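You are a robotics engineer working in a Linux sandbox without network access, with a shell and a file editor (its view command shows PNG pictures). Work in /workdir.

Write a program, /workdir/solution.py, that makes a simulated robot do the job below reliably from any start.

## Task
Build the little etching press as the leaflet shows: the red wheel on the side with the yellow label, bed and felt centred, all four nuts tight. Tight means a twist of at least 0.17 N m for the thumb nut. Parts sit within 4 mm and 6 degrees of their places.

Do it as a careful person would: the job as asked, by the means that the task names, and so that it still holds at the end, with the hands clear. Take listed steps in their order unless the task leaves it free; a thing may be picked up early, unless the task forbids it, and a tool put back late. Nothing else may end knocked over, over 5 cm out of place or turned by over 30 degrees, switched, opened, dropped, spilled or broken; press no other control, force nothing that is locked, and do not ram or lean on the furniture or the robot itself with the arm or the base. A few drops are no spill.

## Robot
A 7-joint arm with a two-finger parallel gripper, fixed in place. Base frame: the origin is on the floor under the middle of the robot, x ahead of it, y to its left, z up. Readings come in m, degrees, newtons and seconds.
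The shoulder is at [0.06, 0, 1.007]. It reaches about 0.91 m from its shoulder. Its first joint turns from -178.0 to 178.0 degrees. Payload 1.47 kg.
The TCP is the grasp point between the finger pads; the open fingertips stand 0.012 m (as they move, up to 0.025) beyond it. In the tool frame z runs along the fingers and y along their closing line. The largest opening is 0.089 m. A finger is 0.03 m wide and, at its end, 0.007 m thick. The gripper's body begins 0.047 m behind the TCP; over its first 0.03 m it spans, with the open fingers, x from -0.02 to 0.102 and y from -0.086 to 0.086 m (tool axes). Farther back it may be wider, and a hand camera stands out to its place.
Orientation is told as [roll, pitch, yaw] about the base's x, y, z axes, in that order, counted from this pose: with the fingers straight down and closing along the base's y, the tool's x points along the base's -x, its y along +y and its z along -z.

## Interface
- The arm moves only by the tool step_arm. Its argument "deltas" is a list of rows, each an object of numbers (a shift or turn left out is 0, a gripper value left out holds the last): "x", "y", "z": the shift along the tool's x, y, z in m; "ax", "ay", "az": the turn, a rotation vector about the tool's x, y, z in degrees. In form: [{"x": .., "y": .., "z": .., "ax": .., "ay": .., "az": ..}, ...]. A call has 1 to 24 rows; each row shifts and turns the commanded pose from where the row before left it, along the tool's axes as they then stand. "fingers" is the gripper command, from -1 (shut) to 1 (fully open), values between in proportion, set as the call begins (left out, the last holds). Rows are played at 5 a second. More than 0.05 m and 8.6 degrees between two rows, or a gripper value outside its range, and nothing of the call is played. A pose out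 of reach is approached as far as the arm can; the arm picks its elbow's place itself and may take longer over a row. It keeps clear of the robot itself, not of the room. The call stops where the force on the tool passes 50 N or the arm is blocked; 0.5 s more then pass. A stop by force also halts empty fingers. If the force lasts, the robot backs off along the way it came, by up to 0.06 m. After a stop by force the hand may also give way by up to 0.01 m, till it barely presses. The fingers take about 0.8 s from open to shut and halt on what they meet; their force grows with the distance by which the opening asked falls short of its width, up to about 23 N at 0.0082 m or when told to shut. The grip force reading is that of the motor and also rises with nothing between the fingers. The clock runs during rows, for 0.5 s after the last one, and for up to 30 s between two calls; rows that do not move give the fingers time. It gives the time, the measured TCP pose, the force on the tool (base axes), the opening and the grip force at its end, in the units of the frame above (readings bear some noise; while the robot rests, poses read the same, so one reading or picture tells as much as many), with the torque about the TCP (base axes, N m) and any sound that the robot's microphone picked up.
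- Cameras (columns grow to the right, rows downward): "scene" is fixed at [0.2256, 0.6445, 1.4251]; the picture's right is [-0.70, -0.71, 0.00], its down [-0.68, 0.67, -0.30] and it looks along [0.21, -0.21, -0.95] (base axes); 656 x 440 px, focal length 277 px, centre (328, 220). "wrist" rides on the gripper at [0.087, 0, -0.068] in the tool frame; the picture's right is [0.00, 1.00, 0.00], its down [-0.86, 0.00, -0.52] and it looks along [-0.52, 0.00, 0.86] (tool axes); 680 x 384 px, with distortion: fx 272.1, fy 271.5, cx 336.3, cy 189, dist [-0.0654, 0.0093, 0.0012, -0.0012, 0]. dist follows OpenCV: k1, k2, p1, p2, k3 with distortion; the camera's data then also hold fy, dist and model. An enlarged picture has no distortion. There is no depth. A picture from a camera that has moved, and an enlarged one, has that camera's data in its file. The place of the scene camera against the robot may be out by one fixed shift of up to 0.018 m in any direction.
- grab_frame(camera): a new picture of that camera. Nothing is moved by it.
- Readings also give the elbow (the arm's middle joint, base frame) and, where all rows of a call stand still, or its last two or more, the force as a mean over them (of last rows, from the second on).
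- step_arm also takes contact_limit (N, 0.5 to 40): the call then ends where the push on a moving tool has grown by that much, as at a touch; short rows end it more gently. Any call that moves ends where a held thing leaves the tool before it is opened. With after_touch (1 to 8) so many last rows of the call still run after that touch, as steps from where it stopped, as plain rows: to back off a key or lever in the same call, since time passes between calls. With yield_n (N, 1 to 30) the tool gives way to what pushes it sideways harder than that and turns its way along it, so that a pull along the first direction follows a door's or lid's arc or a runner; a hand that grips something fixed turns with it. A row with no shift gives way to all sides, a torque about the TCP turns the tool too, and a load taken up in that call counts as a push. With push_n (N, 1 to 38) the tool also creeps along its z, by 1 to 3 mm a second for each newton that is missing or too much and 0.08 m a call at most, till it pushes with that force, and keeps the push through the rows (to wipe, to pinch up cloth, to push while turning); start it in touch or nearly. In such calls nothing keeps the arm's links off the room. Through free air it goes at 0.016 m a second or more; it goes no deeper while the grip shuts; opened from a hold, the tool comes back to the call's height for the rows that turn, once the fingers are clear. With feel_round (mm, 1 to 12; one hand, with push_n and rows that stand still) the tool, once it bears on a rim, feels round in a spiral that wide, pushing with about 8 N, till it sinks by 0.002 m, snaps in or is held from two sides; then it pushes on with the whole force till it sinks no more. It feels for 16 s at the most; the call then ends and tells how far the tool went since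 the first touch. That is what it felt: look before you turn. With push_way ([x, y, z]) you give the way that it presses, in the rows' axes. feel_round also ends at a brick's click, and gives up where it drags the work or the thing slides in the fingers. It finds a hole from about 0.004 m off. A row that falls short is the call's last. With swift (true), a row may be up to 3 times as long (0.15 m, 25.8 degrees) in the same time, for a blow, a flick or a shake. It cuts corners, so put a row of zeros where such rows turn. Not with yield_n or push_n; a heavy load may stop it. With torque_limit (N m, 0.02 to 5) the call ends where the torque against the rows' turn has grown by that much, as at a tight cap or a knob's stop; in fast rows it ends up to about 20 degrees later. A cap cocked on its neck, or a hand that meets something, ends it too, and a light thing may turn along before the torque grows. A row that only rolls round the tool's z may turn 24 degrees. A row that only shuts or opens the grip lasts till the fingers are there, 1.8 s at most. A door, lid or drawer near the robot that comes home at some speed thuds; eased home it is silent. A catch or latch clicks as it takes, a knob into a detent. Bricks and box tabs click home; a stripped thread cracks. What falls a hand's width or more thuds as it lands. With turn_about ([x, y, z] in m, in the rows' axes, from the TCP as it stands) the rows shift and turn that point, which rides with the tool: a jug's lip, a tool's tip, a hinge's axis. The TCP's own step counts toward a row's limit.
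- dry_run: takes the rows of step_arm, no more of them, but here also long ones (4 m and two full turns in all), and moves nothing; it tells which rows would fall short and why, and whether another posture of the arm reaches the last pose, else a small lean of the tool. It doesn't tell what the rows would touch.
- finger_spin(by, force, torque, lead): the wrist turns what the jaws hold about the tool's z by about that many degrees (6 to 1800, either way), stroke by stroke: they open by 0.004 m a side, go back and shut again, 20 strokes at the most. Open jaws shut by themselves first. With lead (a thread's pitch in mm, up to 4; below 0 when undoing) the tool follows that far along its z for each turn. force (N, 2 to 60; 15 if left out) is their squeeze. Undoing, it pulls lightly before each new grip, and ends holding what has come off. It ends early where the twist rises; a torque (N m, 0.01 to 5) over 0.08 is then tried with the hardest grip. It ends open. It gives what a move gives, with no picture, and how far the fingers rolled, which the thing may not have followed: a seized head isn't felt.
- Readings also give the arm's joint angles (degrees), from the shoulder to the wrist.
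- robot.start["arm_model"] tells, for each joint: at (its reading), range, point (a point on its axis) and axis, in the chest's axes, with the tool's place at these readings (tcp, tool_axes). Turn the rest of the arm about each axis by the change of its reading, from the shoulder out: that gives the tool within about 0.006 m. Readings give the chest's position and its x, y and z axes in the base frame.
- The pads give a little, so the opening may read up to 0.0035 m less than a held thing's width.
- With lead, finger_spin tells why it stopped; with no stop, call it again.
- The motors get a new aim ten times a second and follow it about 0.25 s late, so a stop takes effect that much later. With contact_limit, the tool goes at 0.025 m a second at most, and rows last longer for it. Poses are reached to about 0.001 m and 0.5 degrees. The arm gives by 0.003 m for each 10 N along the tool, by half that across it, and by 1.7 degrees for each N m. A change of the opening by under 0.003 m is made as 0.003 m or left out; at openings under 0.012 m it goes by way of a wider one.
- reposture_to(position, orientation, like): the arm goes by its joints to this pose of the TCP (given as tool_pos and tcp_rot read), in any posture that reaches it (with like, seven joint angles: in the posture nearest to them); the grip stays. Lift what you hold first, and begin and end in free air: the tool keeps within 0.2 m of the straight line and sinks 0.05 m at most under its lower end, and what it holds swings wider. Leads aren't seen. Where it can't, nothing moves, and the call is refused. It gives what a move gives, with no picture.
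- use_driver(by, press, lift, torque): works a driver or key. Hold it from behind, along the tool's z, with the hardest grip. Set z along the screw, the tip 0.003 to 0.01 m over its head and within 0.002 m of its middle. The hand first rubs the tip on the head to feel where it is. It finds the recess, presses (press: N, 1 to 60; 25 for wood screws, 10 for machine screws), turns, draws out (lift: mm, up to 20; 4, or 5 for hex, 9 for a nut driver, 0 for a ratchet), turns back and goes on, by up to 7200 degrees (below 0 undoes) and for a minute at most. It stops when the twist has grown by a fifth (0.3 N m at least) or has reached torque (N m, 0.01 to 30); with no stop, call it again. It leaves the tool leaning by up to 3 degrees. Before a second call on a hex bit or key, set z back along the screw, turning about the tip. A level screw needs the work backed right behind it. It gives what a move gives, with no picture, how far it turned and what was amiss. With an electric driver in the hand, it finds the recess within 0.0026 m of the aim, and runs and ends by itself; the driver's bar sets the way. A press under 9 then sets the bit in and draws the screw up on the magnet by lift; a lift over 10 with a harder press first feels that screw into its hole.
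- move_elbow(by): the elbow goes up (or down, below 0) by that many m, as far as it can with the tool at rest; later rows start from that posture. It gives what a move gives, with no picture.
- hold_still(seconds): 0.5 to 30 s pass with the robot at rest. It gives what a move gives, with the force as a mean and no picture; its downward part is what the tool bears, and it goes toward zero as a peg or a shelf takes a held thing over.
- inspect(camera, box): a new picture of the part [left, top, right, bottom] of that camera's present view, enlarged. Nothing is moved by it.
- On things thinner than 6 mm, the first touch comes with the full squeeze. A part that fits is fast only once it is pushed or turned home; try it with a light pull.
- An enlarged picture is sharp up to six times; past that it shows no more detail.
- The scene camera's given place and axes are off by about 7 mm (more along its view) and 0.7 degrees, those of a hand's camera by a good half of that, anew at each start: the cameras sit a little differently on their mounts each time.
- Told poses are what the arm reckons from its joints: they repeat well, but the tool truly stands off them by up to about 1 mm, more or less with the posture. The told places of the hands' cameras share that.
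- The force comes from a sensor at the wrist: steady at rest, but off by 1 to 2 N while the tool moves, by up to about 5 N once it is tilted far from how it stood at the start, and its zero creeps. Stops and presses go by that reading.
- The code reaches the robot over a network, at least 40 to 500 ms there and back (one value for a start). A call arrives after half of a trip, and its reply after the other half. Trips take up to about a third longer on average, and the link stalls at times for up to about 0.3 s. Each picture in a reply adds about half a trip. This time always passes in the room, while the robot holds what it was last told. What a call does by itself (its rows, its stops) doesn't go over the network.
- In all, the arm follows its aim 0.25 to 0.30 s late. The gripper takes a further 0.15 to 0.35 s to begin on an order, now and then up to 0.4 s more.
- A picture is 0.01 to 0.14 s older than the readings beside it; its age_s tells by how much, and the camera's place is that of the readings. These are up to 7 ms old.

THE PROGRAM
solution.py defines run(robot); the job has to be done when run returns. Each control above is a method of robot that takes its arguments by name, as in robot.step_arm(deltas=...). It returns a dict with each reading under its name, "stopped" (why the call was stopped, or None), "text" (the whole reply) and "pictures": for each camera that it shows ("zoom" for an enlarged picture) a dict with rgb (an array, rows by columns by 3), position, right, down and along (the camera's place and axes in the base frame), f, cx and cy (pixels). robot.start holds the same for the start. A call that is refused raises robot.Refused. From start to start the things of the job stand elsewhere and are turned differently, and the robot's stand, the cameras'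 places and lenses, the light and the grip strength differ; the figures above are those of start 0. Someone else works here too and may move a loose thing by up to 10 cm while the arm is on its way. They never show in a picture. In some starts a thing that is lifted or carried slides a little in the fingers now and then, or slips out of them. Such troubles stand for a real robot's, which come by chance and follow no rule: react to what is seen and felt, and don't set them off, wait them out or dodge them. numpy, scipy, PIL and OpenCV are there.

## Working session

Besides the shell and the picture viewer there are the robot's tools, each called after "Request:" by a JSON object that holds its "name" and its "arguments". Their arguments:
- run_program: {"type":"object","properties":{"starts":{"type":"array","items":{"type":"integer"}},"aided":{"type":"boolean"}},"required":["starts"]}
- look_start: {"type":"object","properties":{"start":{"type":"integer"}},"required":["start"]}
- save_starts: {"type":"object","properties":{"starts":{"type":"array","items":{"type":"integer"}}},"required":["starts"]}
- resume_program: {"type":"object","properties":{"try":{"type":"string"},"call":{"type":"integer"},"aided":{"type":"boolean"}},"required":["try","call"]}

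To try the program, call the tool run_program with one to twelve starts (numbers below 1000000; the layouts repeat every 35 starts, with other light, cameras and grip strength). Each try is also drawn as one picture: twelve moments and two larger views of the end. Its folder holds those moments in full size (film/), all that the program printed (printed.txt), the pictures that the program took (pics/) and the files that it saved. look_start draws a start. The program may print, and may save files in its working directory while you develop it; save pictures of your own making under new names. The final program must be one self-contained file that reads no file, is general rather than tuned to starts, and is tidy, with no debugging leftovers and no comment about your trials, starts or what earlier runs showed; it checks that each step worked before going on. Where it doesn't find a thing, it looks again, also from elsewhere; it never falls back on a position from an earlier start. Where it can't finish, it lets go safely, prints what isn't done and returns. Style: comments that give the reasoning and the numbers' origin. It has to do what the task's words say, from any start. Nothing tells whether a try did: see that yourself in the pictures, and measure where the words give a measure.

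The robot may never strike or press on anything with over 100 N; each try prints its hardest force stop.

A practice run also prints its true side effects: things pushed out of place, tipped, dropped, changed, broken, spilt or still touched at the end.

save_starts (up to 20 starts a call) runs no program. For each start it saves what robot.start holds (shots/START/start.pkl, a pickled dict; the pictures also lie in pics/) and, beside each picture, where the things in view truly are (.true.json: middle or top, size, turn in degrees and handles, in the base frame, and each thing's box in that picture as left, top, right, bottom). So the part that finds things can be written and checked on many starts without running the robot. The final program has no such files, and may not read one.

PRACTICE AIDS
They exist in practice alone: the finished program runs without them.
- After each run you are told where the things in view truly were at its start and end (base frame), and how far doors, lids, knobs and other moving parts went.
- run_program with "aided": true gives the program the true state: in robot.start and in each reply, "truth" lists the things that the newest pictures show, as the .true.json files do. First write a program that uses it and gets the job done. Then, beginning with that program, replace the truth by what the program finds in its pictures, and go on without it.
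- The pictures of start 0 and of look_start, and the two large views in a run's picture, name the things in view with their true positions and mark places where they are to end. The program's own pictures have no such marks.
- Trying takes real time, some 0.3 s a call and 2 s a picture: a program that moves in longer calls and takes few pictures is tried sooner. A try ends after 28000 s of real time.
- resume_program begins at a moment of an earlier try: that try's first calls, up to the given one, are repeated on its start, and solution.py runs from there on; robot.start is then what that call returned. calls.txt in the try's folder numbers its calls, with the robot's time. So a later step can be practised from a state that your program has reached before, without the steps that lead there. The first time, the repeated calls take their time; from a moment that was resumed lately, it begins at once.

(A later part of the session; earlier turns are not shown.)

Request:
{"name": "run_program", "arguments": {"starts": [20,21,22,23,24,25,26,27], "aided": false}}

```text
start 20: the program ran to its end; ended at 1791 s after 524 calls; force stops 0; side effects: none; picture: runs/025_start20/film.png
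truly, at the start (base frame, m): press frame middle [0.418, 0.419, 0.795], turned -44.0 degrees; drive roller middle [0.26, 0.477, 0.778], turned -45.0 degrees; press bed middle [0.244, 0.628, 0.76], turned -45.0 degrees; felt pad middle [0.148, 0.575, 0.758], turned -45.0 degrees; top roller middle [0.214, 0.51, 0.77], turned -45.0 degrees; brass bearing middle [0.471, 0.218, 0.756], turned -105.0 degrees; pressure block middle [0.655, 0.289, 0.754], turned 68.0 degrees; yoke bar middle [0.583, 0.304, 0.761], turned -45.0 degrees; brass bearing middle [0.544, 0.282, 0.756], turned 88.0 degrees; pressure block middle [0.744, 0.267, 0.748], turned -85.0 degrees; yoke bar middle [0.658, 0.229, 0.761], turned -45.0 degrees; thumb nut middle [0.435, 0.281, 0.747], turned 18.0 degrees; thumb nut middle [0.508, 0.192, 0.755], turned -45.0 degrees; thumb nut middle [0.563, 0.172, 0.755], turned 17.0 degrees; thumb nut middle [0.691, 0.102, 0.747], turned 138.0 degrees; fittings board middle [0.571, 0.217, 0.748], turned -45.0 degrees
truly, at the end (base frame, m): press frame middle [0.418, 0.419, 0.795], turned -44.0 degrees; drive roller middle [0.412, 0.411, 0.774], turned -44.0 degrees; press bed middle [0.417, 0.42, 0.79], turned 137.0 degrees; felt pad middle [0.418, 0.42, 0.794], turned 137.0 degrees; top roller middle [0.419, 0.418, 0.809], turned -44.0 degrees; pressure block middle [0.444, 0.446, 0.824], turned -44.0 degrees; yoke bar middle [0.443, 0.446, 0.837], turned -44.0 degrees; brass bearing middle [0.444, 0.446, 0.77], turned 136.0 degrees; pressure block middle [0.393, 0.392, 0.824], turned 137.0 degrees; yoke bar middle [0.393, 0.392, 0.837], turned -44.0 degrees; thumb nut middle [0.463, 0.427, 0.849], turned -179.0 degrees; thumb nut middle [0.373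, 0.411, 0.849], turned 11.0 degrees; thumb nut middle [0.412, 0.373, 0.849], turned 66.0 degrees; thumb nut middle [0.424, 0.464, 0.849], turned -172.0 degrees; press leaflet middle [0.565, 0.537, 0.873], turned -45.0 degrees; fittings board middle [0.571, 0.217, 0.748], turned -45.0 degrees
The press is built.

start 21: the program ran to its end; ended at 1820 s after 529 calls; force stops 0; side effects: none; picture: runs/025_start21/film.png
truly, at the start (base frame, m): press frame middle [0.37, 0.432, 0.795], turned -129.0 degrees; drive roller middle [0.185, 0.533, 0.778], turned -47.0 degrees; press bed middle [0.175, 0.685, 0.76], turned -47.0 degrees; felt pad middle [0.077, 0.636, 0.758], turned -47.0 degrees; top roller middle [0.14, 0.568, 0.77], turned -47.0 degrees; brass bearing middle [0.447, 0.345, 0.756], turned -45.0 degrees; pressure block middle [0.48, 0.356, 0.756], turned -50.0 degrees; yoke bar middle [0.512, 0.375, 0.761], turned -45.0 degrees; brass bearing middle [0.525, 0.286, 0.756], turned 155.0 degrees; pressure block middle [0.75, 0.29, 0.748], turned -124.0 degrees; yoke bar middle [0.587, 0.3, 0.761], turned -45.0 degrees; thumb nut middle [0.376, 0.311, 0.755], turned -162.0 degrees; thumb nut middle [0.437, 0.263, 0.755], turned -45.0 degrees; thumb nut middle [0.479, 0.242, 0.755], turned 159.0 degrees; thumb nut middle [0.592, 0.146, 0.747], turned 177.0 degrees; fittings board middle [0.5, 0.288, 0.748], turned -45.0 degrees
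truly, at the end (base frame, m): press frame middle [0.37, 0.432, 0.795], turned -129.0 degrees; drive roller middle [0.363, 0.438, 0.774], turned -129.0 degrees; press bed middle [0.371, 0.432, 0.79], turned -129.0 degrees; felt pad middle [0.37, 0.432, 0.794], turned -129.0 degrees; top roller middle [0.372, 0.431, 0.809], turned 51.0 degrees; brass bearing middle [0.399, 0.409, 0.77], turned 51.0 degrees; pressure block middle [0.399, 0.408, 0.824], turned 51.0 degrees; yoke bar middle [0.399, 0.409, 0.837], turned -129.0 degrees; pressure block middle [0.341, 0.455, 0.824], turned -129.0 degrees; yoke bar middle [0.342, 0.455, 0.837], turned 51.0 degrees; thumb nut middle [0.382, 0.387, 0.849], turned -59.0 degrees; thumb nut middle [0.358, 0.476, 0.849], turned 52.0 degrees; thumb nut middle [0.324, 0.434, 0.849], turned 53.0 degrees; thumb nut middle [0.416, 0.429, 0.849], turned -13.0 degrees; fittings board middle [0.5, 0.288, 0.748], turned -45.0 degrees; press leaflet middle [0.481, 0.623, 0.873], turned -45.0 degrees
The press is built.

start 22: the program ran to its end; ended at 1899 s after 580 calls; force stops 0; side effects: none; picture: runs/025_start22/film.png
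truly, at the start (base frame, m): press frame middle [0.412, 0.444, 0.795], turned -120.0 degrees; drive roller middle [0.284, 0.512, 0.778], turned -49.0 degrees; press bed middle [0.28, 0.664, 0.76], turned -49.0 degrees; felt pad middle [0.181, 0.619, 0.758], turned -49.0 degrees; top roller middle [0.24, 0.549, 0.77], turned -49.0 degrees; brass bearing middle [0.549, 0.341, 0.756], turned -84.0 degrees; pressure block middle [0.651, 0.258, 0.756], turned 4.0 degrees; yoke bar middle [0.618, 0.339, 0.761], turned -45.0 degrees; brass bearing middle [0.587, 0.301, 0.756], turned 173.0 degrees; pressure block middle [0.797, 0.272, 0.748], turned -107.0 degrees; yoke bar middle [0.693, 0.264, 0.761], turned -45.0 degrees; thumb nut middle [0.477, 0.261, 0.755], turned -176.0 degrees; thumb nut middle [0.543, 0.228, 0.755], turned -45.0 degrees; thumb nut middle [0.581, 0.189, 0.755], turned -45.0 degrees; thumb nut middle [0.66, 0.156, 0.755], turned 91.0 degrees
truly, at the end (base frame, m): press frame middle [0.412, 0.444, 0.795], turned -120.0 degrees; drive roller middle [0.402, 0.45, 0.774], turned -120.0 degrees; press bed middle [0.412, 0.444, 0.79], turned 60.0 degrees; felt pad middle [0.413, 0.444, 0.794], turned 61.0 degrees; top roller middle [0.412, 0.443, 0.809], turned 60.0 degrees; brass bearing middle [0.444, 0.425, 0.77], turned -120.0 degrees; pressure block middle [0.444, 0.425, 0.824], turned 60.0 degrees; yoke bar middle [0.443, 0.425, 0.837], turned -120.0 degrees; pressure block middle [0.38, 0.462, 0.824], turned -120.0 degrees; yoke bar middle [0.38, 0.462, 0.837], turned -120.0 degrees; thumb nut middle [0.43, 0.402, 0.849], turned -178.0 degrees; thumb nut middle [0.393, 0.486, 0.849], turned 140.0 degrees; thumb nut middle [0.366, 0.439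, 0.849], turned 131.0 degrees; thumb nut middle [0.457, 0.449, 0.849], turned 79.0 degrees; press leaflet middle [0.595, 0.581, 0.873], turned -45.0 degrees; fittings board middle [0.606, 0.252, 0.748], turned -45.0 degrees
Looking again: the thumb nut slipped from the jaws.
The press is built.

start 23: the program ran to its end; ended at 1814 s after 526 calls; force stops 0; side effects: none; picture: runs/025_start23/film.png
truly, at the start (base frame, m): press frame middle [0.401, 0.531, 0.795], turned 139.0 degrees; drive roller middle [0.222, 0.578, 0.778], turned -49.0 degrees; press bed middle [0.218, 0.73, 0.76], turned -49.0 degrees; felt pad middle [0.119, 0.684, 0.758], turned -49.0 degrees; top roller middle [0.179, 0.615, 0.77], turned -49.0 degrees; brass bearing middle [0.453, 0.38, 0.756], turned -8.0 degrees; pressure block middle [0.556, 0.307, 0.756], turned -45.0 degrees; yoke bar middle [0.547, 0.41, 0.761], turned -45.0 degrees; brass bearing middle [0.506, 0.356, 0.756], turned -30.0 degrees; pressure block middle [0.734, 0.264, 0.748], turned 4.0 degrees; yoke bar middle [0.622, 0.335, 0.761], turned -45.0 degrees; thumb nut middle [0.386, 0.37, 0.747], turned 97.0 degrees; thumb nut middle [0.447, 0.331, 0.755], turned 137.0 degrees; thumb nut middle [0.511, 0.26, 0.755], turned -45.0 degrees; thumb nut middle [0.614, 0.274, 0.755], turned 38.0 degrees
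truly, at the end (base frame, m): press frame middle [0.401, 0.531, 0.795], turned 139.0 degrees; drive roller middle [0.409, 0.539, 0.774], turned 139.0 degrees; press bed middle [0.402, 0.53, 0.79], turned -41.0 degrees; felt pad middle [0.402, 0.53, 0.794], turned -41.0 degrees; top roller middle [0.401, 0.532, 0.809], turned -41.0 degrees; brass bearing middle [0.377, 0.503, 0.77], turned -41.0 degrees; pressure block middle [0.377, 0.503, 0.824], turned -42.0 degrees; yoke bar middle [0.377, 0.503, 0.837], turned -41.0 degrees; brass bearing middle [0.426, 0.559, 0.77], turned 139.0 degrees; pressure block middle [0.426, 0.559, 0.824], turned 139.0 degrees; yoke bar middle [0.425, 0.558, 0.837], turned -41.0 degrees; thumb nut middle [0.356, 0.521, 0.849], turned 67.0 degrees; thumb nut middle [0.446, 0.541, 0.849], turned -146.0 degrees; thumb nut middle [0.405, 0.577, 0.849], turned 42.0 degrees; thumb nut middle [0.397, 0.485, 0.849], turned 107.0 degrees; press leaflet middle [0.524, 0.652, 0.873], turned -45.0 degrees
The press is built.

start 24: the program ran to its end; ended at 1900 s after 611 calls; force stops 0; side effects: none; picture: runs/025_start24/film.png
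truly, at the start (base frame, m): press frame middle [0.405, 0.466, 0.795], turned -31.0 degrees; drive roller middle [0.254, 0.521, 0.77], turned 135.0 degrees; press bed middle [0.253, 0.705, 0.76], turned -45.0 degrees; felt pad middle [0.157, 0.652, 0.758], turned -45.0 degrees; top roller middle [0.222, 0.587, 0.77], turned -45.0 degrees; brass bearing middle [0.499, 0.378, 0.755], turned -10.0 degrees; pressure block middle [0.591, 0.271, 0.756], turned -45.0 degrees; yoke bar middle [0.583, 0.375, 0.761], turned -45.0 degrees; brass bearing middle [0.556, 0.293, 0.756], turned -60.0 degrees; pressure block middle [0.781, 0.275, 0.748], turned -113.0 degrees; yoke bar middle [0.658, 0.3, 0.761], turned -45.0 degrees; thumb nut middle [0.48, 0.295, 0.755], turned -18.0 degrees; thumb nut middle [0.508, 0.263, 0.755], turned -45.0 degrees; thumb nut middle [0.546, 0.225, 0.755], turned -45.0 degrees; thumb nut middle [0.681, 0.186, 0.747], turned 36.0 degrees; fittings board middle [0.571, 0.288, 0.748], turned -45.0 degrees
truly, at the end (base frame, m): press frame middle [0.405, 0.466, 0.795], turned -31.0 degrees; drive roller middle [0.399, 0.457, 0.774], turned -31.0 degrees; press bed middle [0.405, 0.467, 0.79], turned -31.0 degrees; felt pad middle [0.404, 0.466, 0.794], turned 149.0 degrees; top roller middle [0.406, 0.466, 0.809], turned -31.0 degrees; pressure block middle [0.425, 0.498, 0.824], turned -31.0 degrees; yoke bar middle [0.424, 0.498, 0.837], turned 149.0 degrees; brass bearing middle [0.386, 0.434, 0.77], turned -31.0 degrees; pressure block middle [0.386, 0.434, 0.824], turned 149.0 degrees; yoke bar middle [0.386, 0.434, 0.837], turned -31.0 degrees; thumb nut middle [0.447, 0.483, 0.849], turned 106.0 degrees; thumb nut middle [0.363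, 0.448, 0.849], turned 83.0 degrees; thumb nut middle [0.409, 0.42, 0.849], turned 72.0 degrees; thumb nut middle [0.401, 0.511, 0.849], turned -126.0 degrees; fittings board middle [0.571, 0.288, 0.748], turned -45.0 degrees; press leaflet middle [0.566, 0.608, 0.873], turned -45.0 degrees
Looking again: the yoke bar slipped from the jaws.
The press is built.

start 25: the program ran to its end; ended at 1991 s after 613 calls; force stops 0; side effects: none; picture: runs/025_start25/film.png
truly, at the start (base frame, m): press frame middle [0.36, 0.41, 0.795], turned -160.0 degrees; drive roller middle [0.245, 0.513, 0.778], turned -44.0 degrees; press bed middle [0.225, 0.664, 0.76], turned -44.0 degrees; felt pad middle [0.131, 0.608, 0.758], turned -44.0 degrees; top roller middle [0.198, 0.545, 0.77], turned -44.0 degrees; brass bearing middle [0.47, 0.335, 0.756], turned 82.0 degrees; pressure block middle [0.567, 0.232, 0.756], turned -92.0 degrees; yoke bar middle [0.547, 0.339, 0.761], turned -45.0 degrees; brass bearing middle [0.493, 0.281, 0.756], turned 101.0 degrees; pressure block middle [0.648, 0.129, 0.748], turned 91.0 degrees; yoke bar middle [0.622, 0.264, 0.761], turned -45.0 degrees; thumb nut middle [0.394, 0.285, 0.752], turned -138.0 degrees; thumb nut middle [0.472, 0.228, 0.755], turned -45.0 degrees; thumb nut middle [0.537, 0.198, 0.755], turned -155.0 degrees; thumb nut middle [0.685, 0.264, 0.749], turned -88.0 degrees; fittings board middle [0.535, 0.252, 0.748], turned -45.0 degrees
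truly, at the end (base frame, m): press frame middle [0.36, 0.41, 0.795], turned -160.0 degrees; drive roller middle [0.357, 0.419, 0.774], turned -160.0 degrees; press bed middle [0.358, 0.41, 0.79], turned -160.0 degrees; felt pad middle [0.36, 0.41, 0.794], turned -160.0 degrees; top roller middle [0.359, 0.41, 0.809], turned 20.0 degrees; brass bearing middle [0.372, 0.375, 0.77], turned 20.0 degrees; pressure block middle [0.372, 0.375, 0.824], turned 20.0 degrees; yoke bar middle [0.372, 0.374, 0.837], turned 20.0 degrees; pressure block middle [0.347, 0.445, 0.824], turned -160.0 degrees; yoke bar middle [0.347, 0.444, 0.837], turned 20.0 degrees; thumb nut middle [0.373, 0.454, 0.849], turned 11.0 degrees; thumb nut middle [0.347, 0.366, 0.849], turned 53.0 degrees; thumb nut middle [0.322, 0.436, 0.849], turned -38.0 degrees; thumb nut middle [0.398, 0.384, 0.849], turned -63.0 degrees; fittings board middle [0.535, 0.252, 0.748], turned -45.0 degrees; press leaflet middle [0.525, 0.581, 0.873], turned -45.0 degrees
Looking again: the thumb nut slipped from the jaws.
The press is built.

start 26: the program ran to its end; ended at 2163 s after 645 calls; force stops 0; side effects: none; picture: runs/025_start26/film.png
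truly, at the start (base frame, m): press frame middle [0.475, 0.468, 0.795], turned -47.0 degrees; drive roller middle [0.281, 0.452, 0.763], turned 93.0 degrees; press bed middle [0.288, 0.67, 0.76], turned -45.0 degrees; felt pad middle [0.192, 0.617, 0.758], turned -45.0 degrees; top roller middle [0.258, 0.551, 0.77], turned -45.0 degrees; brass bearing middle [0.551, 0.231, 0.756], turned 144.0 degrees; pressure block middle [0.658, 0.243, 0.756], turned 40.0 degrees; yoke bar middle [0.618, 0.339, 0.761], turned -45.0 degrees; brass bearing middle [0.623, 0.261, 0.756], turned -110.0 degrees; pressure block middle [0.636, 0.133, 0.756], turned -135.0 degrees; yoke bar middle [0.693, 0.264, 0.761], turned -45.0 degrees; thumb nut middle [0.451, 0.298, 0.747], turned 134.0 degrees; thumb nut middle [0.499, 0.243, 0.755], turned 50.0 degrees; thumb nut middle [0.597, 0.199, 0.755], turned -48.0 degrees; thumb nut middle [0.805, 0.202, 0.747], turned 100.0 degrees; roller board middle [0.26, 0.599, 0.756], turned -45.0 degrees
truly, at the end (base frame, m): press frame middle [0.475, 0.468, 0.795], turned -47.0 degrees; drive roller middle [0.467, 0.461, 0.774], turned -47.0 degrees; press bed middle [0.475, 0.467, 0.79], turned -47.0 degrees; felt pad middle [0.477, 0.47, 0.794], turned 136.0 degrees; top roller middle [0.476, 0.469, 0.809], turned -46.0 degrees; brass bearing middle [0.447, 0.443, 0.77], turned -46.0 degrees; pressure block middle [0.502, 0.494, 0.825], turned 133.0 degrees; yoke bar middle [0.501, 0.493, 0.837], turned -47.0 degrees; brass bearing middle [0.502, 0.493, 0.77], turned -47.0 degrees; pressure block middle [0.448, 0.443, 0.824], turned 133.0 degrees; yoke bar middle [0.448, 0.443, 0.837], turned -47.0 degrees; thumb nut middle [0.52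, 0.474, 0.849], turned -115.0 degrees; thumb nut middle [0.429, 0.463, 0.849], turned 162.0 degrees; thumb nut middle [0.466, 0.423, 0.849], turned 46.0 degrees; thumb nut middle [0.483, 0.513, 0.849], turned -162.0 degrees; press leaflet middle [0.595, 0.581, 0.873], turned -45.0 degrees
Looking again: the bed would not go in.
Looking again: the yoke bar slipped from the jaws.
The press is built.

start 27: the program ran to its end; ended at 1910 s after 559 calls; force stops 0; side effects: none; picture: runs/025_start27/film.png
truly, at the start (base frame, m): press frame middle [0.43, 0.493, 0.795], turned -50.0 degrees; drive roller middle [0.267, 0.549, 0.778], turned -44.0 degrees; press bed middle [0.25, 0.7, 0.76], turned -44.0 degrees; felt pad middle [0.155, 0.646, 0.758], turned -44.0 degrees; top roller middle [0.221, 0.582, 0.77], turned -44.0 degrees; brass bearing middle [0.472, 0.362, 0.751], turned 63.0 degrees; pressure block middle [0.591, 0.271, 0.756], turned -45.0 degrees; yoke bar middle [0.583, 0.375, 0.761], turned -45.0 degrees; brass bearing middle [0.554, 0.308, 0.756], turned -45.0 degrees; pressure block middle [0.655, 0.13, 0.748], turned 45.0 degrees; yoke bar middle [0.658, 0.3, 0.761], turned -45.0 degrees; thumb nut middle [0.47, 0.301, 0.755], turned -45.0 degrees; thumb nut middle [0.508, 0.263, 0.755], turned -45.0 degrees; thumb nut middle [0.546, 0.225, 0.755], turned -45.0 degrees; thumb nut middle [0.666, 0.214, 0.749], turned 10.0 degrees; roller board middle [0.222, 0.629, 0.756], turned -44.0 degrees
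truly, at the end (base frame, m): press frame middle [0.43, 0.493, 0.795], turned -50.0 degrees; drive roller middle [0.423, 0.487, 0.774], turned -50.0 degrees; press bed middle [0.431, 0.493, 0.79], turned -50.0 degrees; felt pad middle [0.433, 0.496, 0.794], turned 133.0 degrees; top roller middle [0.432, 0.494, 0.809], turned -50.0 degrees; pressure block middle [0.459, 0.517, 0.825], turned -50.0 degrees; yoke bar middle [0.458, 0.517, 0.837], turned -50.0 degrees; brass bearing middle [0.402, 0.47, 0.77], turned -50.0 degrees; pressure block middle [0.401, 0.469, 0.824], turned -50.0 degrees; yoke bar middle [0.401, 0.47, 0.837], turned -50.0 degrees; thumb nut middle [0.476, 0.496, 0.849], turned -57.0 degrees; thumb nut middle [0.384, 0.491, 0.849], turned -51.0 degrees; thumb nut middle [0.419, 0.449, 0.849], turned -104.0 degrees; thumb nut middle [0.441, 0.538, 0.849], turned -15.0 degrees; press leaflet middle [0.533, 0.647, 0.873], turned -46.0 degrees; roller board middle [0.222, 0.629, 0.756], turned -44.0 degrees
Looking again: the jaws did not get the thumb nut.
Not done: centring the felt.
```

View /workdir/runs/025_start27/film.png

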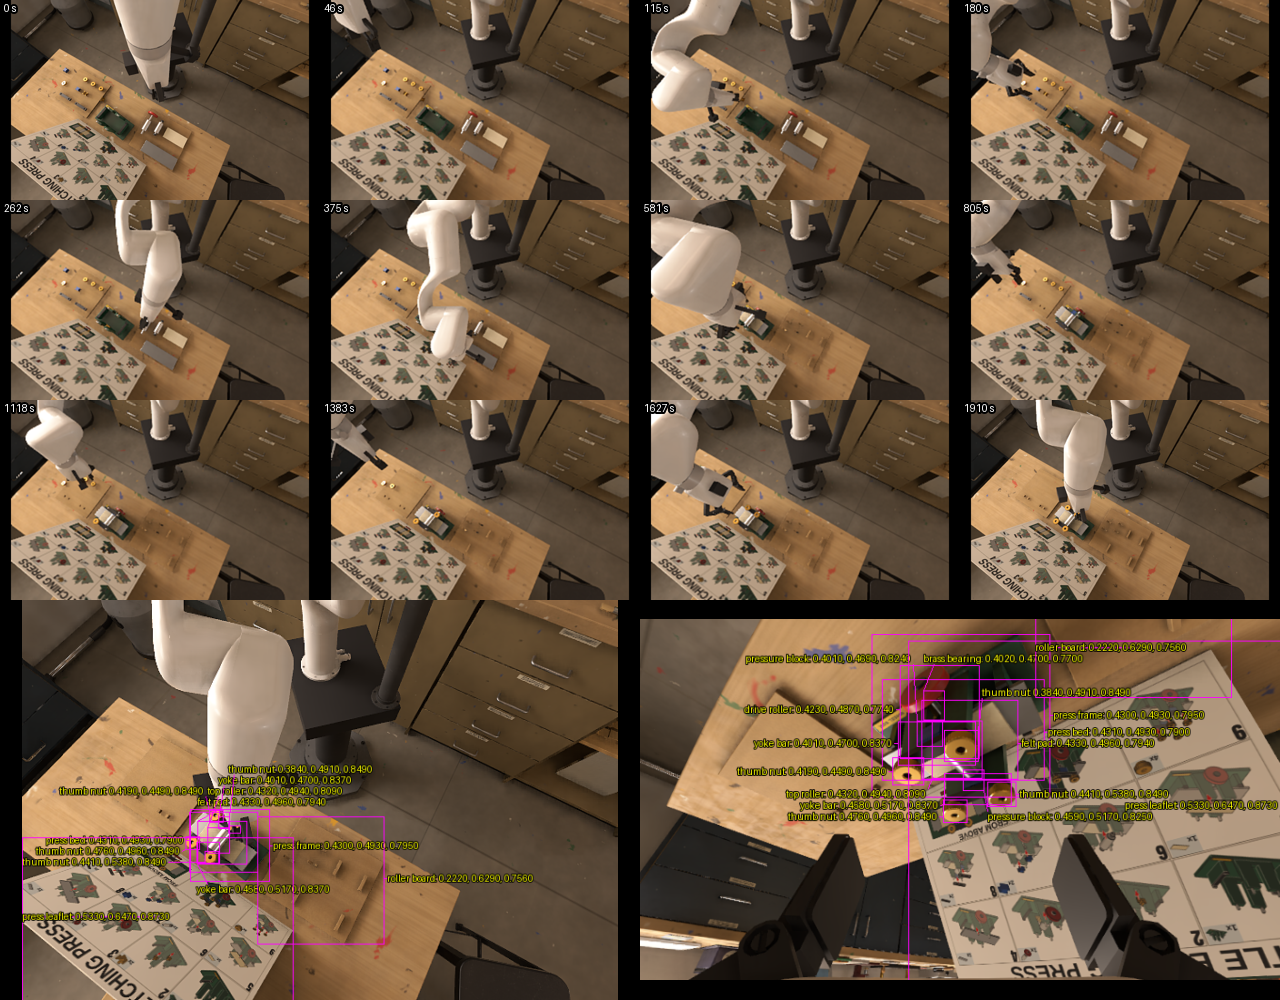

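```bash
cd /workdir; awk '{printf "%s:%s:%s ", $1,$2,substr($4,1,4)} END{print ""}' runs/025_start27/calls.txt | fold -w 4000 | head -3 | cut -c1-7000; cat runs/025_start27/pics/100_zoom.json 2>/dev/null | head -30
```

```text
1:5.5:step 2:8.1:step 3:8.3:insp 4:8.7:insp 5:11.8:step 6:12.0:insp 7:12.4:insp 8:19.4:step 9:19.6:insp 10:19.9:insp 11:20.4:insp 12:26.2:step 13:27.5:step 14:27.8:insp 15:28.1:insp 16:28.5:insp 17:34.2:step 18:35.6:step 19:35.9:insp 20:36.2:insp 21:36.6:insp 22:45.6:step 23:45.9:insp 24:46.3:insp 25:46.7:insp 26:47.1:insp 27:47.5:insp 28:47.9:insp 29:51.2:step 30:51.6:insp 31:52.0:insp 32:52.4:insp 33:52.8:insp 34:53.2:insp 35:53.5:insp 36:56.9:step 37:57.2:insp 38:57.6:insp 39:58.0:insp 40:58.4:insp 41:58.8:insp 42:59.1:insp 43:62.4:step 44:62.6:insp 45:63.0:insp 46:63.4:insp 47:63.8:insp 48:64.2:insp 49:64.6:insp 50:100.2:step 51:100.5:insp 52:106.2:step 53:107.6:step 54:107.8:insp 55:115.2:step 56:118.7:step 57:118.9:insp 58:120.0:step 59:122.8:step 60:125.2:step 61:126.9:step 62:128.8:step 63:134.4:step 64:134.7:insp 65:136.4:step 66:137.7:hold 67:143.2:step 68:148.2:step 69:150.0:step 70:152.2:step 71:153.5:step 72:155.7:step 73:159.5:step 74:159.8:insp 75:160.1:insp 76:165.9:step 77:167.6:step 78:167.9:insp 79:168.2:insp 80:173.9:step 81:174.2:insp 82:179.9:step 83:182.5:step 84:182.7:insp 85:190.4:step 86:196.0:step 87:200.8:step 88:201.0:insp 89:202.2:step 90:204.9:step 91:207.3:step 92:209.3:step 93:211.1:step 94:216.6:step 95:216.8:insp 96:218.5:step 97:219.7:hold 98:225.3:step 99:230.3:step 100:232.1:step 101:234.2:step 102:235.6:step 103:237.8:step 104:241.5:step 105:241.7:insp 106:242.0:insp 107:247.8:step 108:250.3:step 109:250.6:insp 110:250.9:insp 111:255.7:step 112:256.0:insp 113:261.7:step 114:266.3:step 115:266.5:insp 116:271.2:step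 117:276.8:step 118:281.0:step 119:281.2:insp 120:282.4:step 121:285.2:step 122:287.5:step 123:289.3:step 124:291.1:step 125:296.2:step 126:296.4:insp 127:298.2:step 128:299.5:hold 129:305.1:step 130:310.7:step 131:312.4:step 132:314.0:step 133:315.7:step 134:317.2:step 135:318.8:step 136:320.0:step 137:321.8:step 138:324.0:step 139:325.4:step 140:327.8:step 141:332.8:step 142:333.1:insp 143:333.4:insp 144:337.8:step 145:338.0:insp 146:338.4:insp 147:344.2:step 148:344.4:insp 149:350.3:step 150:354.9:step 151:355.1:insp 152:363.5:step 153:368.3:step 154:368.6:insp 155:369.7:step 156:372.6:step 157:375.0:step 158:376.8:step 159:378.6:step 160:384.4:step 161:385.7:step 162:386.0:insp 163:387.7:step 164:388.9:hold 165:394.4:step 166:396.6:step 167:398.4:step 168:400.4:step 169:403.7:step 170:403.9:insp 171:404.3:insp 172:408.4:step 173:408.6:insp 174:409.0:insp 175:414.7:step 176:414.9:insp 177:420.6:step 178:426.0:step 179:426.2:insp 180:433.6:step 181:439.3:step 182:443.7:step 183:443.9:insp 184:445.0:step 185:447.8:step 186:450.1:step 187:452.4:step 188:454.6:step 189:460.4:step 190:466.0:step 191:466.3:insp 192:468.0:step 193:469.2:hold 194:474.8:step 195:476.8:step 196:478.5:step 197:480.7:step 198:482.7:step 199:484.6:step 200:487.4:step 201:487.6:insp 202:487.9:insp 203:493.7:step 204:497.8:step 205:498.2:insp 206:498.5:insp 207:503.9:step 208:504.1:insp 209:509.8:step 210:513.2:step 211:513.4:insp 212:518.0:step 213:523.6:step 214:527.2:step 215:527.4:insp 216:528.5:step 217:531.3:step 218:533.7:step 219:535.7:step 220:537.5:step 221:542.8:step 222:543.0:insp 223:544.8:step 224:546.1:hold 225:551.6:step 226:553.2:step 227:554.4:step 228:555.9:step 229:558.3:step 230:561.3:step 231:561.6:insp 232:561.9:insp 233:567.6:step 234:571.0:step 235:571.3:insp 236:571.6:insp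 237:576.2:step 238:576.4:insp 239:576.8:insp 240:580.7:step 241:580.9:insp 242:581.3:insp 243:590.0:step 244:590.2:insp 245:594.9:step 246:595.2:insp 247:601.0:step 248:604.6:step 249:604.9:insp 250:606.0:step 251:608.8:step 252:611.1:step 253:612.9:step 254:614.7:step 255:620.4:step 256:621.8:step 257:623.0:step 258:623.2:insp 259:624.9:step 260:626.1:hold 261:629.9:step 262:631.7:step 263:633.8:step 264:638.2:step 265:638.4:insp 266:638.8:insp 267:644.5:step 268:646.2:step 269:646.5:insp 270:646.8:insp 271:652.9:step 272:653.1:insp 273:658.8:step 274:663.4:step 275:663.6:insp 276:667.9:step 277:673.5:step 278:67
5.9:step 279:676.1:insp 280:677.3:step 281:680.1:step 282:682.4:step 283:684.2:step 284:686.0:step 285:691.8:step 286:696.5:step 287:696.8:insp 288:698.5:step 289:699.7:hold 290:703.5:step 291:705.2:step 292:707.4:step 293:710.6:step 294:710.8:insp 295:711.2:insp 296:716.9:step 297:717.9:step 298:718.1:insp 299:718.5:insp 300:723.6:step 301:723.8:insp 302:729.6:step 303:730.5:step 304:730.8:insp 305:735.9:step 306:741.5:step 307:745.0:step 308:745.3:insp 309:746.4:step 310:749.2:step 311:751.5:step 312:753.3:step 313:755.1:step 314:759.8:step 315:760.0:insp 316:761.8:step 317:763.0:hold 318:766.8:step 319:768.6:step 320:770.8:step 321:771.7:step 322:773.5:step 323:776.2:step 324:776.4:insp 325:776.8:insp 326:782.5:step 327:784.7:step 328:784.9:insp 329:785.3:insp 330:792.8:step 331:793.8:step 332:794.0:insp 333:799.7:step 334:804.7:step 335:804.9:insp 336:809.1:step 337:814.7:step 338:818.3:step 339:818.5:insp 340:819.6:step 341:822.4:step 342:824.8:step 343:826.5:step 344:828.3:step 345:834.0:step 346:835.4:step 347:835.7:insp 348:837.3:step 349:838.6:hold 350:842.4:step 351:844.1:step 352:846.3:step 353:847.3:step 354:849.1:step 355:851.8:step 356:852.0:insp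 357:852.4:insp 358:858.1:step 359:861.1:step 360:861.3:insp 361:861.7:insp 362:866.8:step 363:867.0:insp 364:872.8:step 365:874.5:step 366:874.8:insp 367:878.4:step 368:882.4:step 369:882.6:insp 370:883.7:step 371:886.5:step 372:888.9:step 373:890.6:step 374:892.4:step 375:897.7:step 376:898.9:step 377:899.1:insp 378:900.7:step 379:902.0:hold 380:903.9:step 381:923.6:fing 382:929.1:step 383:930.3:step 384:996.0:fing 385:1001.6:step 386:1003.9:step 387:1060.0:fing 388:1073.5:fing 389:1075.2:step 390:1077.4:step 391:1081.3:step 392:1081.6:insp 393:1081.9:insp 394:1087.7:step 395:1093.4:step 396:1096.0:step 397:1096.2:insp 398:1096.6:insp 399:1101.7:step 400:1101.9:insp 401:1107.7:step 402:1109.8:step 403:1110.1:insp 404:1113.8:step 405:1118.2:step 406:1118.4:insp 407:1119.5:step 408:1122.3:step 409:1124.7:step 410:1127.0:step 411:1128.8:step 412:1134.4:step 413:1135.4:step 414:1135.6:insp 415:1137.3:step 416:1138.5:hold 417:1140.5:step 418:1160.5:fing 419:1166.1:step 420:1167.3:step 421:1232.5:fing 422:1238.1:step 423:1240.5:step 424:1296.6:fing 425:1310.2:fing 426:1312.0:step 427:1314.1:step 428:1316.9:step 429:1317.1:insp 430:1317.5:insp 431:1323.2:step 432:1327.4:step 433:1327.7:insp 434:1328.0:insp 435:1333.8:step 436:1334.0:insp 437:1339.7:step 438:1341.1:step 439:1341.3:insp 440:1344.7:step 441:1350.3:step 442:1353.1:step 443:1353.4:insp 444:1354.5:step 445:1357.3:step 446:1359.7:step 447:1361.6:step 448:1363.4:step 449:1365.6:step 450:1371.2:step 451:1376.6:step 452:1376.8:insp 453:1377.2:insp 454:1377.6:insp 455:1378.0:insp 456:1378.4:insp 457:1378.8:insp 458:1383.2:step 459:1383.4:insp 460:1383.8:insp 461:1384.2:insp 462:1384.6:insp 463:1385.0:insp 464:1385.4:insp 465:1389.8:step 466:1390.0:insp 467:1390.4:insp 468:1390.8:insp 469:1391.2:insp 470:1391.6:insp 471:1392.0:insp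 472:1400.9:step 473:1401.1:insp 474:1406.9:step 475:1410.3:step 476:1410.5:insp 477:1414.1:step 478:1419.8:step 479:1425.1:step 480:1425.3:insp 481:1426.5:step 482:1429.2:step 483:1431.6:step 484:1434.1:step 485:1435.9:step 486:1441.6:step 487:1442.8:step 488:1443.0:insp 489:1444.7:step 490:1446.0:hold 491:1448.0:step 492:1468.2:fing 493:1473.7:step 494:1474.9:step 495:1540.0:fing 496:1545.7:step 497:1548.1:step 498:1602.6:fing 499:1616.3:fing 500:1618.1:step 501:1620.3:step 502:1621.3:step 503:1623.5:step 504:1627.1:step 505:1627.3:insp 506:1627.7:insp 507:1633.4:step 508:1637.6:step 509:1637.8:insp 510:1638.2:insp 511:1644.2:step 512:1645.4:step 513:1645.7:insp 514:1651.4:step 515:1656.0:step 516:1656.2:insp 517:1659.9:step 518:1665.5:step 519:1671.3:step 520:1672.8:step 521:1673.1:insp 522:1674.2:step 523:1677.0:step 524:1679.4:step 525:1681.3:step 526:1683.1:step 527:1688.9:step 528:1691.7:step 529:1691.9:insp 530:1693.7:step 531:1694.9:hold 532:1697.0:step 533:1717.2:fing 534:1722.8:step 5
35:1723.9:step 536:1788.7:fing 537:1794.3:step 538:1796.7:step 539:1852.2:fing 540:1866.0:fing 541:1867.8:step 542:1869.9:step 543:1870.9:step 544:1873.1:step 545:1876.6:step 546:1876.8:insp 547:1877.2:insp 548:1883.0:step 549:1888.5:step 550:1890.3:step 551:1890.5:insp 552:1890.9:insp 553:1897.5:step 554:1897.7:insp 555:1898.1:insp 556:1902.4:step 557:1902.6:insp 558:1903.0:insp 559:1909.8:step 
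```

```bash
cd /workdir && cat > dev/t44.py <<'EOF'
import sys,cv2,numpy as np,glob
d=sys.argv[1]; ims=[]
for n in map(int,sys.argv[2:]):
    f=glob.glob(f'{d}/pics/{n+1:03d}_zoom.png')[0]; im=cv2.imread(f); cv2.putText(im,str(n),(5,25),0,0.9,(255,255,0),2); ims.append(im)
while len(ims)%3: ims.append(ims[0]*0)
cv2.imwrite('/workdir/m.png',np.vstack([np.hstack(ims[k:k+3]) for k in range(0,len(ims),3)]))
EOF
python dev/t44.py runs/025_start27 201 205 238 241 270 299 329 361 398 434 554 557
```

```text
Traceback (most recent call last):
  File "/workdir/dev/t44.py", line 4, in <module>
    f=glob.glob(f'{d}/pics/{n+1:03d}_zoom.png')[0]; im=cv2.imread(f); cv2.putText(im,str(n),(5,25),0,0.9,(255,255,0),2); ims.append(im)
      ~~~~~~~~~~~~~~~~~~~~~~~~~~~~~~~~~~~~~~~~~^^^
IndexError: list index out of range
```

View /workdir/m.png

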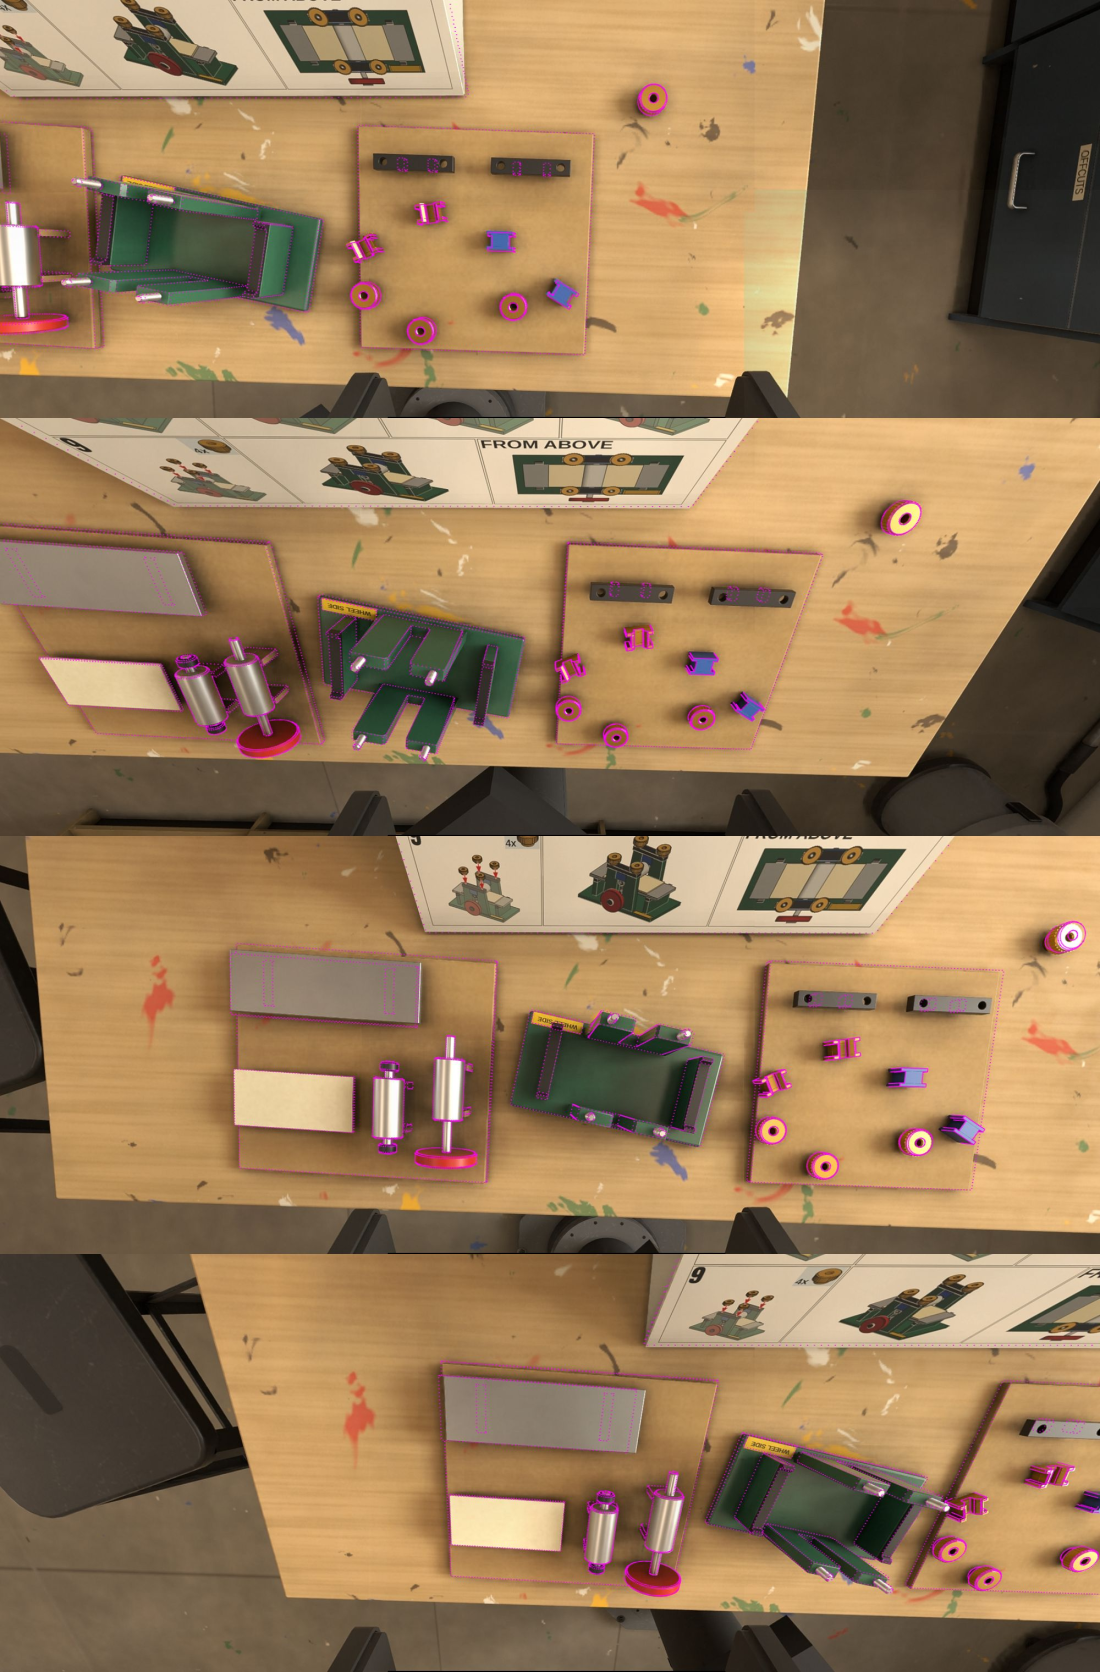

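```bash
cd /workdir && ls runs/025_start27/pics/*.png | xargs -n1 basename | sort -n | sed 's/_zoom.png//' | tr '\n' ' ' | cut -c1-1500; cat runs/025_start27/pics/004_zoom.json | tr -d ' \n' | cut -c1-600
```

```text
000_scene.png 000_wrist.png 004 005 008 009 012 013 014 018 019 020 024 025 026 029 030 031 032 033 034 037 038 039 040 041 042 045 046 047 048 049 050 053 054 055 056 057 058 061 065 069 078 090 091 095 096 098 102 108 116 127 128 132 133 135 139 144 152 170 171 173 174 176 180 183 192 201 202 204 205 207 211 216 224 235 236 240 241 243 246 251 258 268 269 272 273 275 276 279 280 282 284 287 297 304 305 309 310 312 315 319 328 335 336 339 340 343 346 350 358 367 368 371 372 375 379 383 391 401 402 405 406 408 411 414 423 440 441 445 446 448 451 455 463 480 481 484 485 487 490 494 503 504 505 506 507 508 511 512 513 514 515 516 518 519 520 521 522 523 525 528 532 540 559 561 564 565 568 571 576 584 603 604 608 609 611 612 614 615 
{"position":[0.3198,0.4747,1.2499],"right":[0.8779,-0.4789,0.0023],"down":[-0.4699,-0.8607,0.1963],"along":[-0.092,-0.1734,-0.9805],"f":241.8,"cx":333.6,"cy":190.7,"age_s":0.019}
```

```bash
cd /workdir && cat > dev/t44.py <<'EOF'
# montage of the pictures taken by these calls
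import sys,cv2,numpy as np,glob,os
d=sys.argv[1]; ims=[]
calls=[int(l.split()[0]) for l in open(d+'/calls.txt') if 'inspect' in l]
files=sorted(glob.glob(d+'/pics/*_zoom.png'),key=lambda p:int(os.path.basename(p).split('_')[0]))
for n in map(int,sys.argv[2:]):
    im=cv2.imread(files[calls.index(n)]); cv2.putText(im,str(n),(5,25),0,0.9,(255,255,0),2); ims.append(im)
while len(ims)%3: ims.append(ims[0]*0)
cv2.imwrite('/workdir/m.png',np.vstack([np.hstack(ims[k:k+3]) for k in range(0,len(ims),3)]))
EOF
python dev/t44.py runs/025_start27 201 205 238 241 270 299 329 361 398 434 554 557
```

```text
(no output)
```

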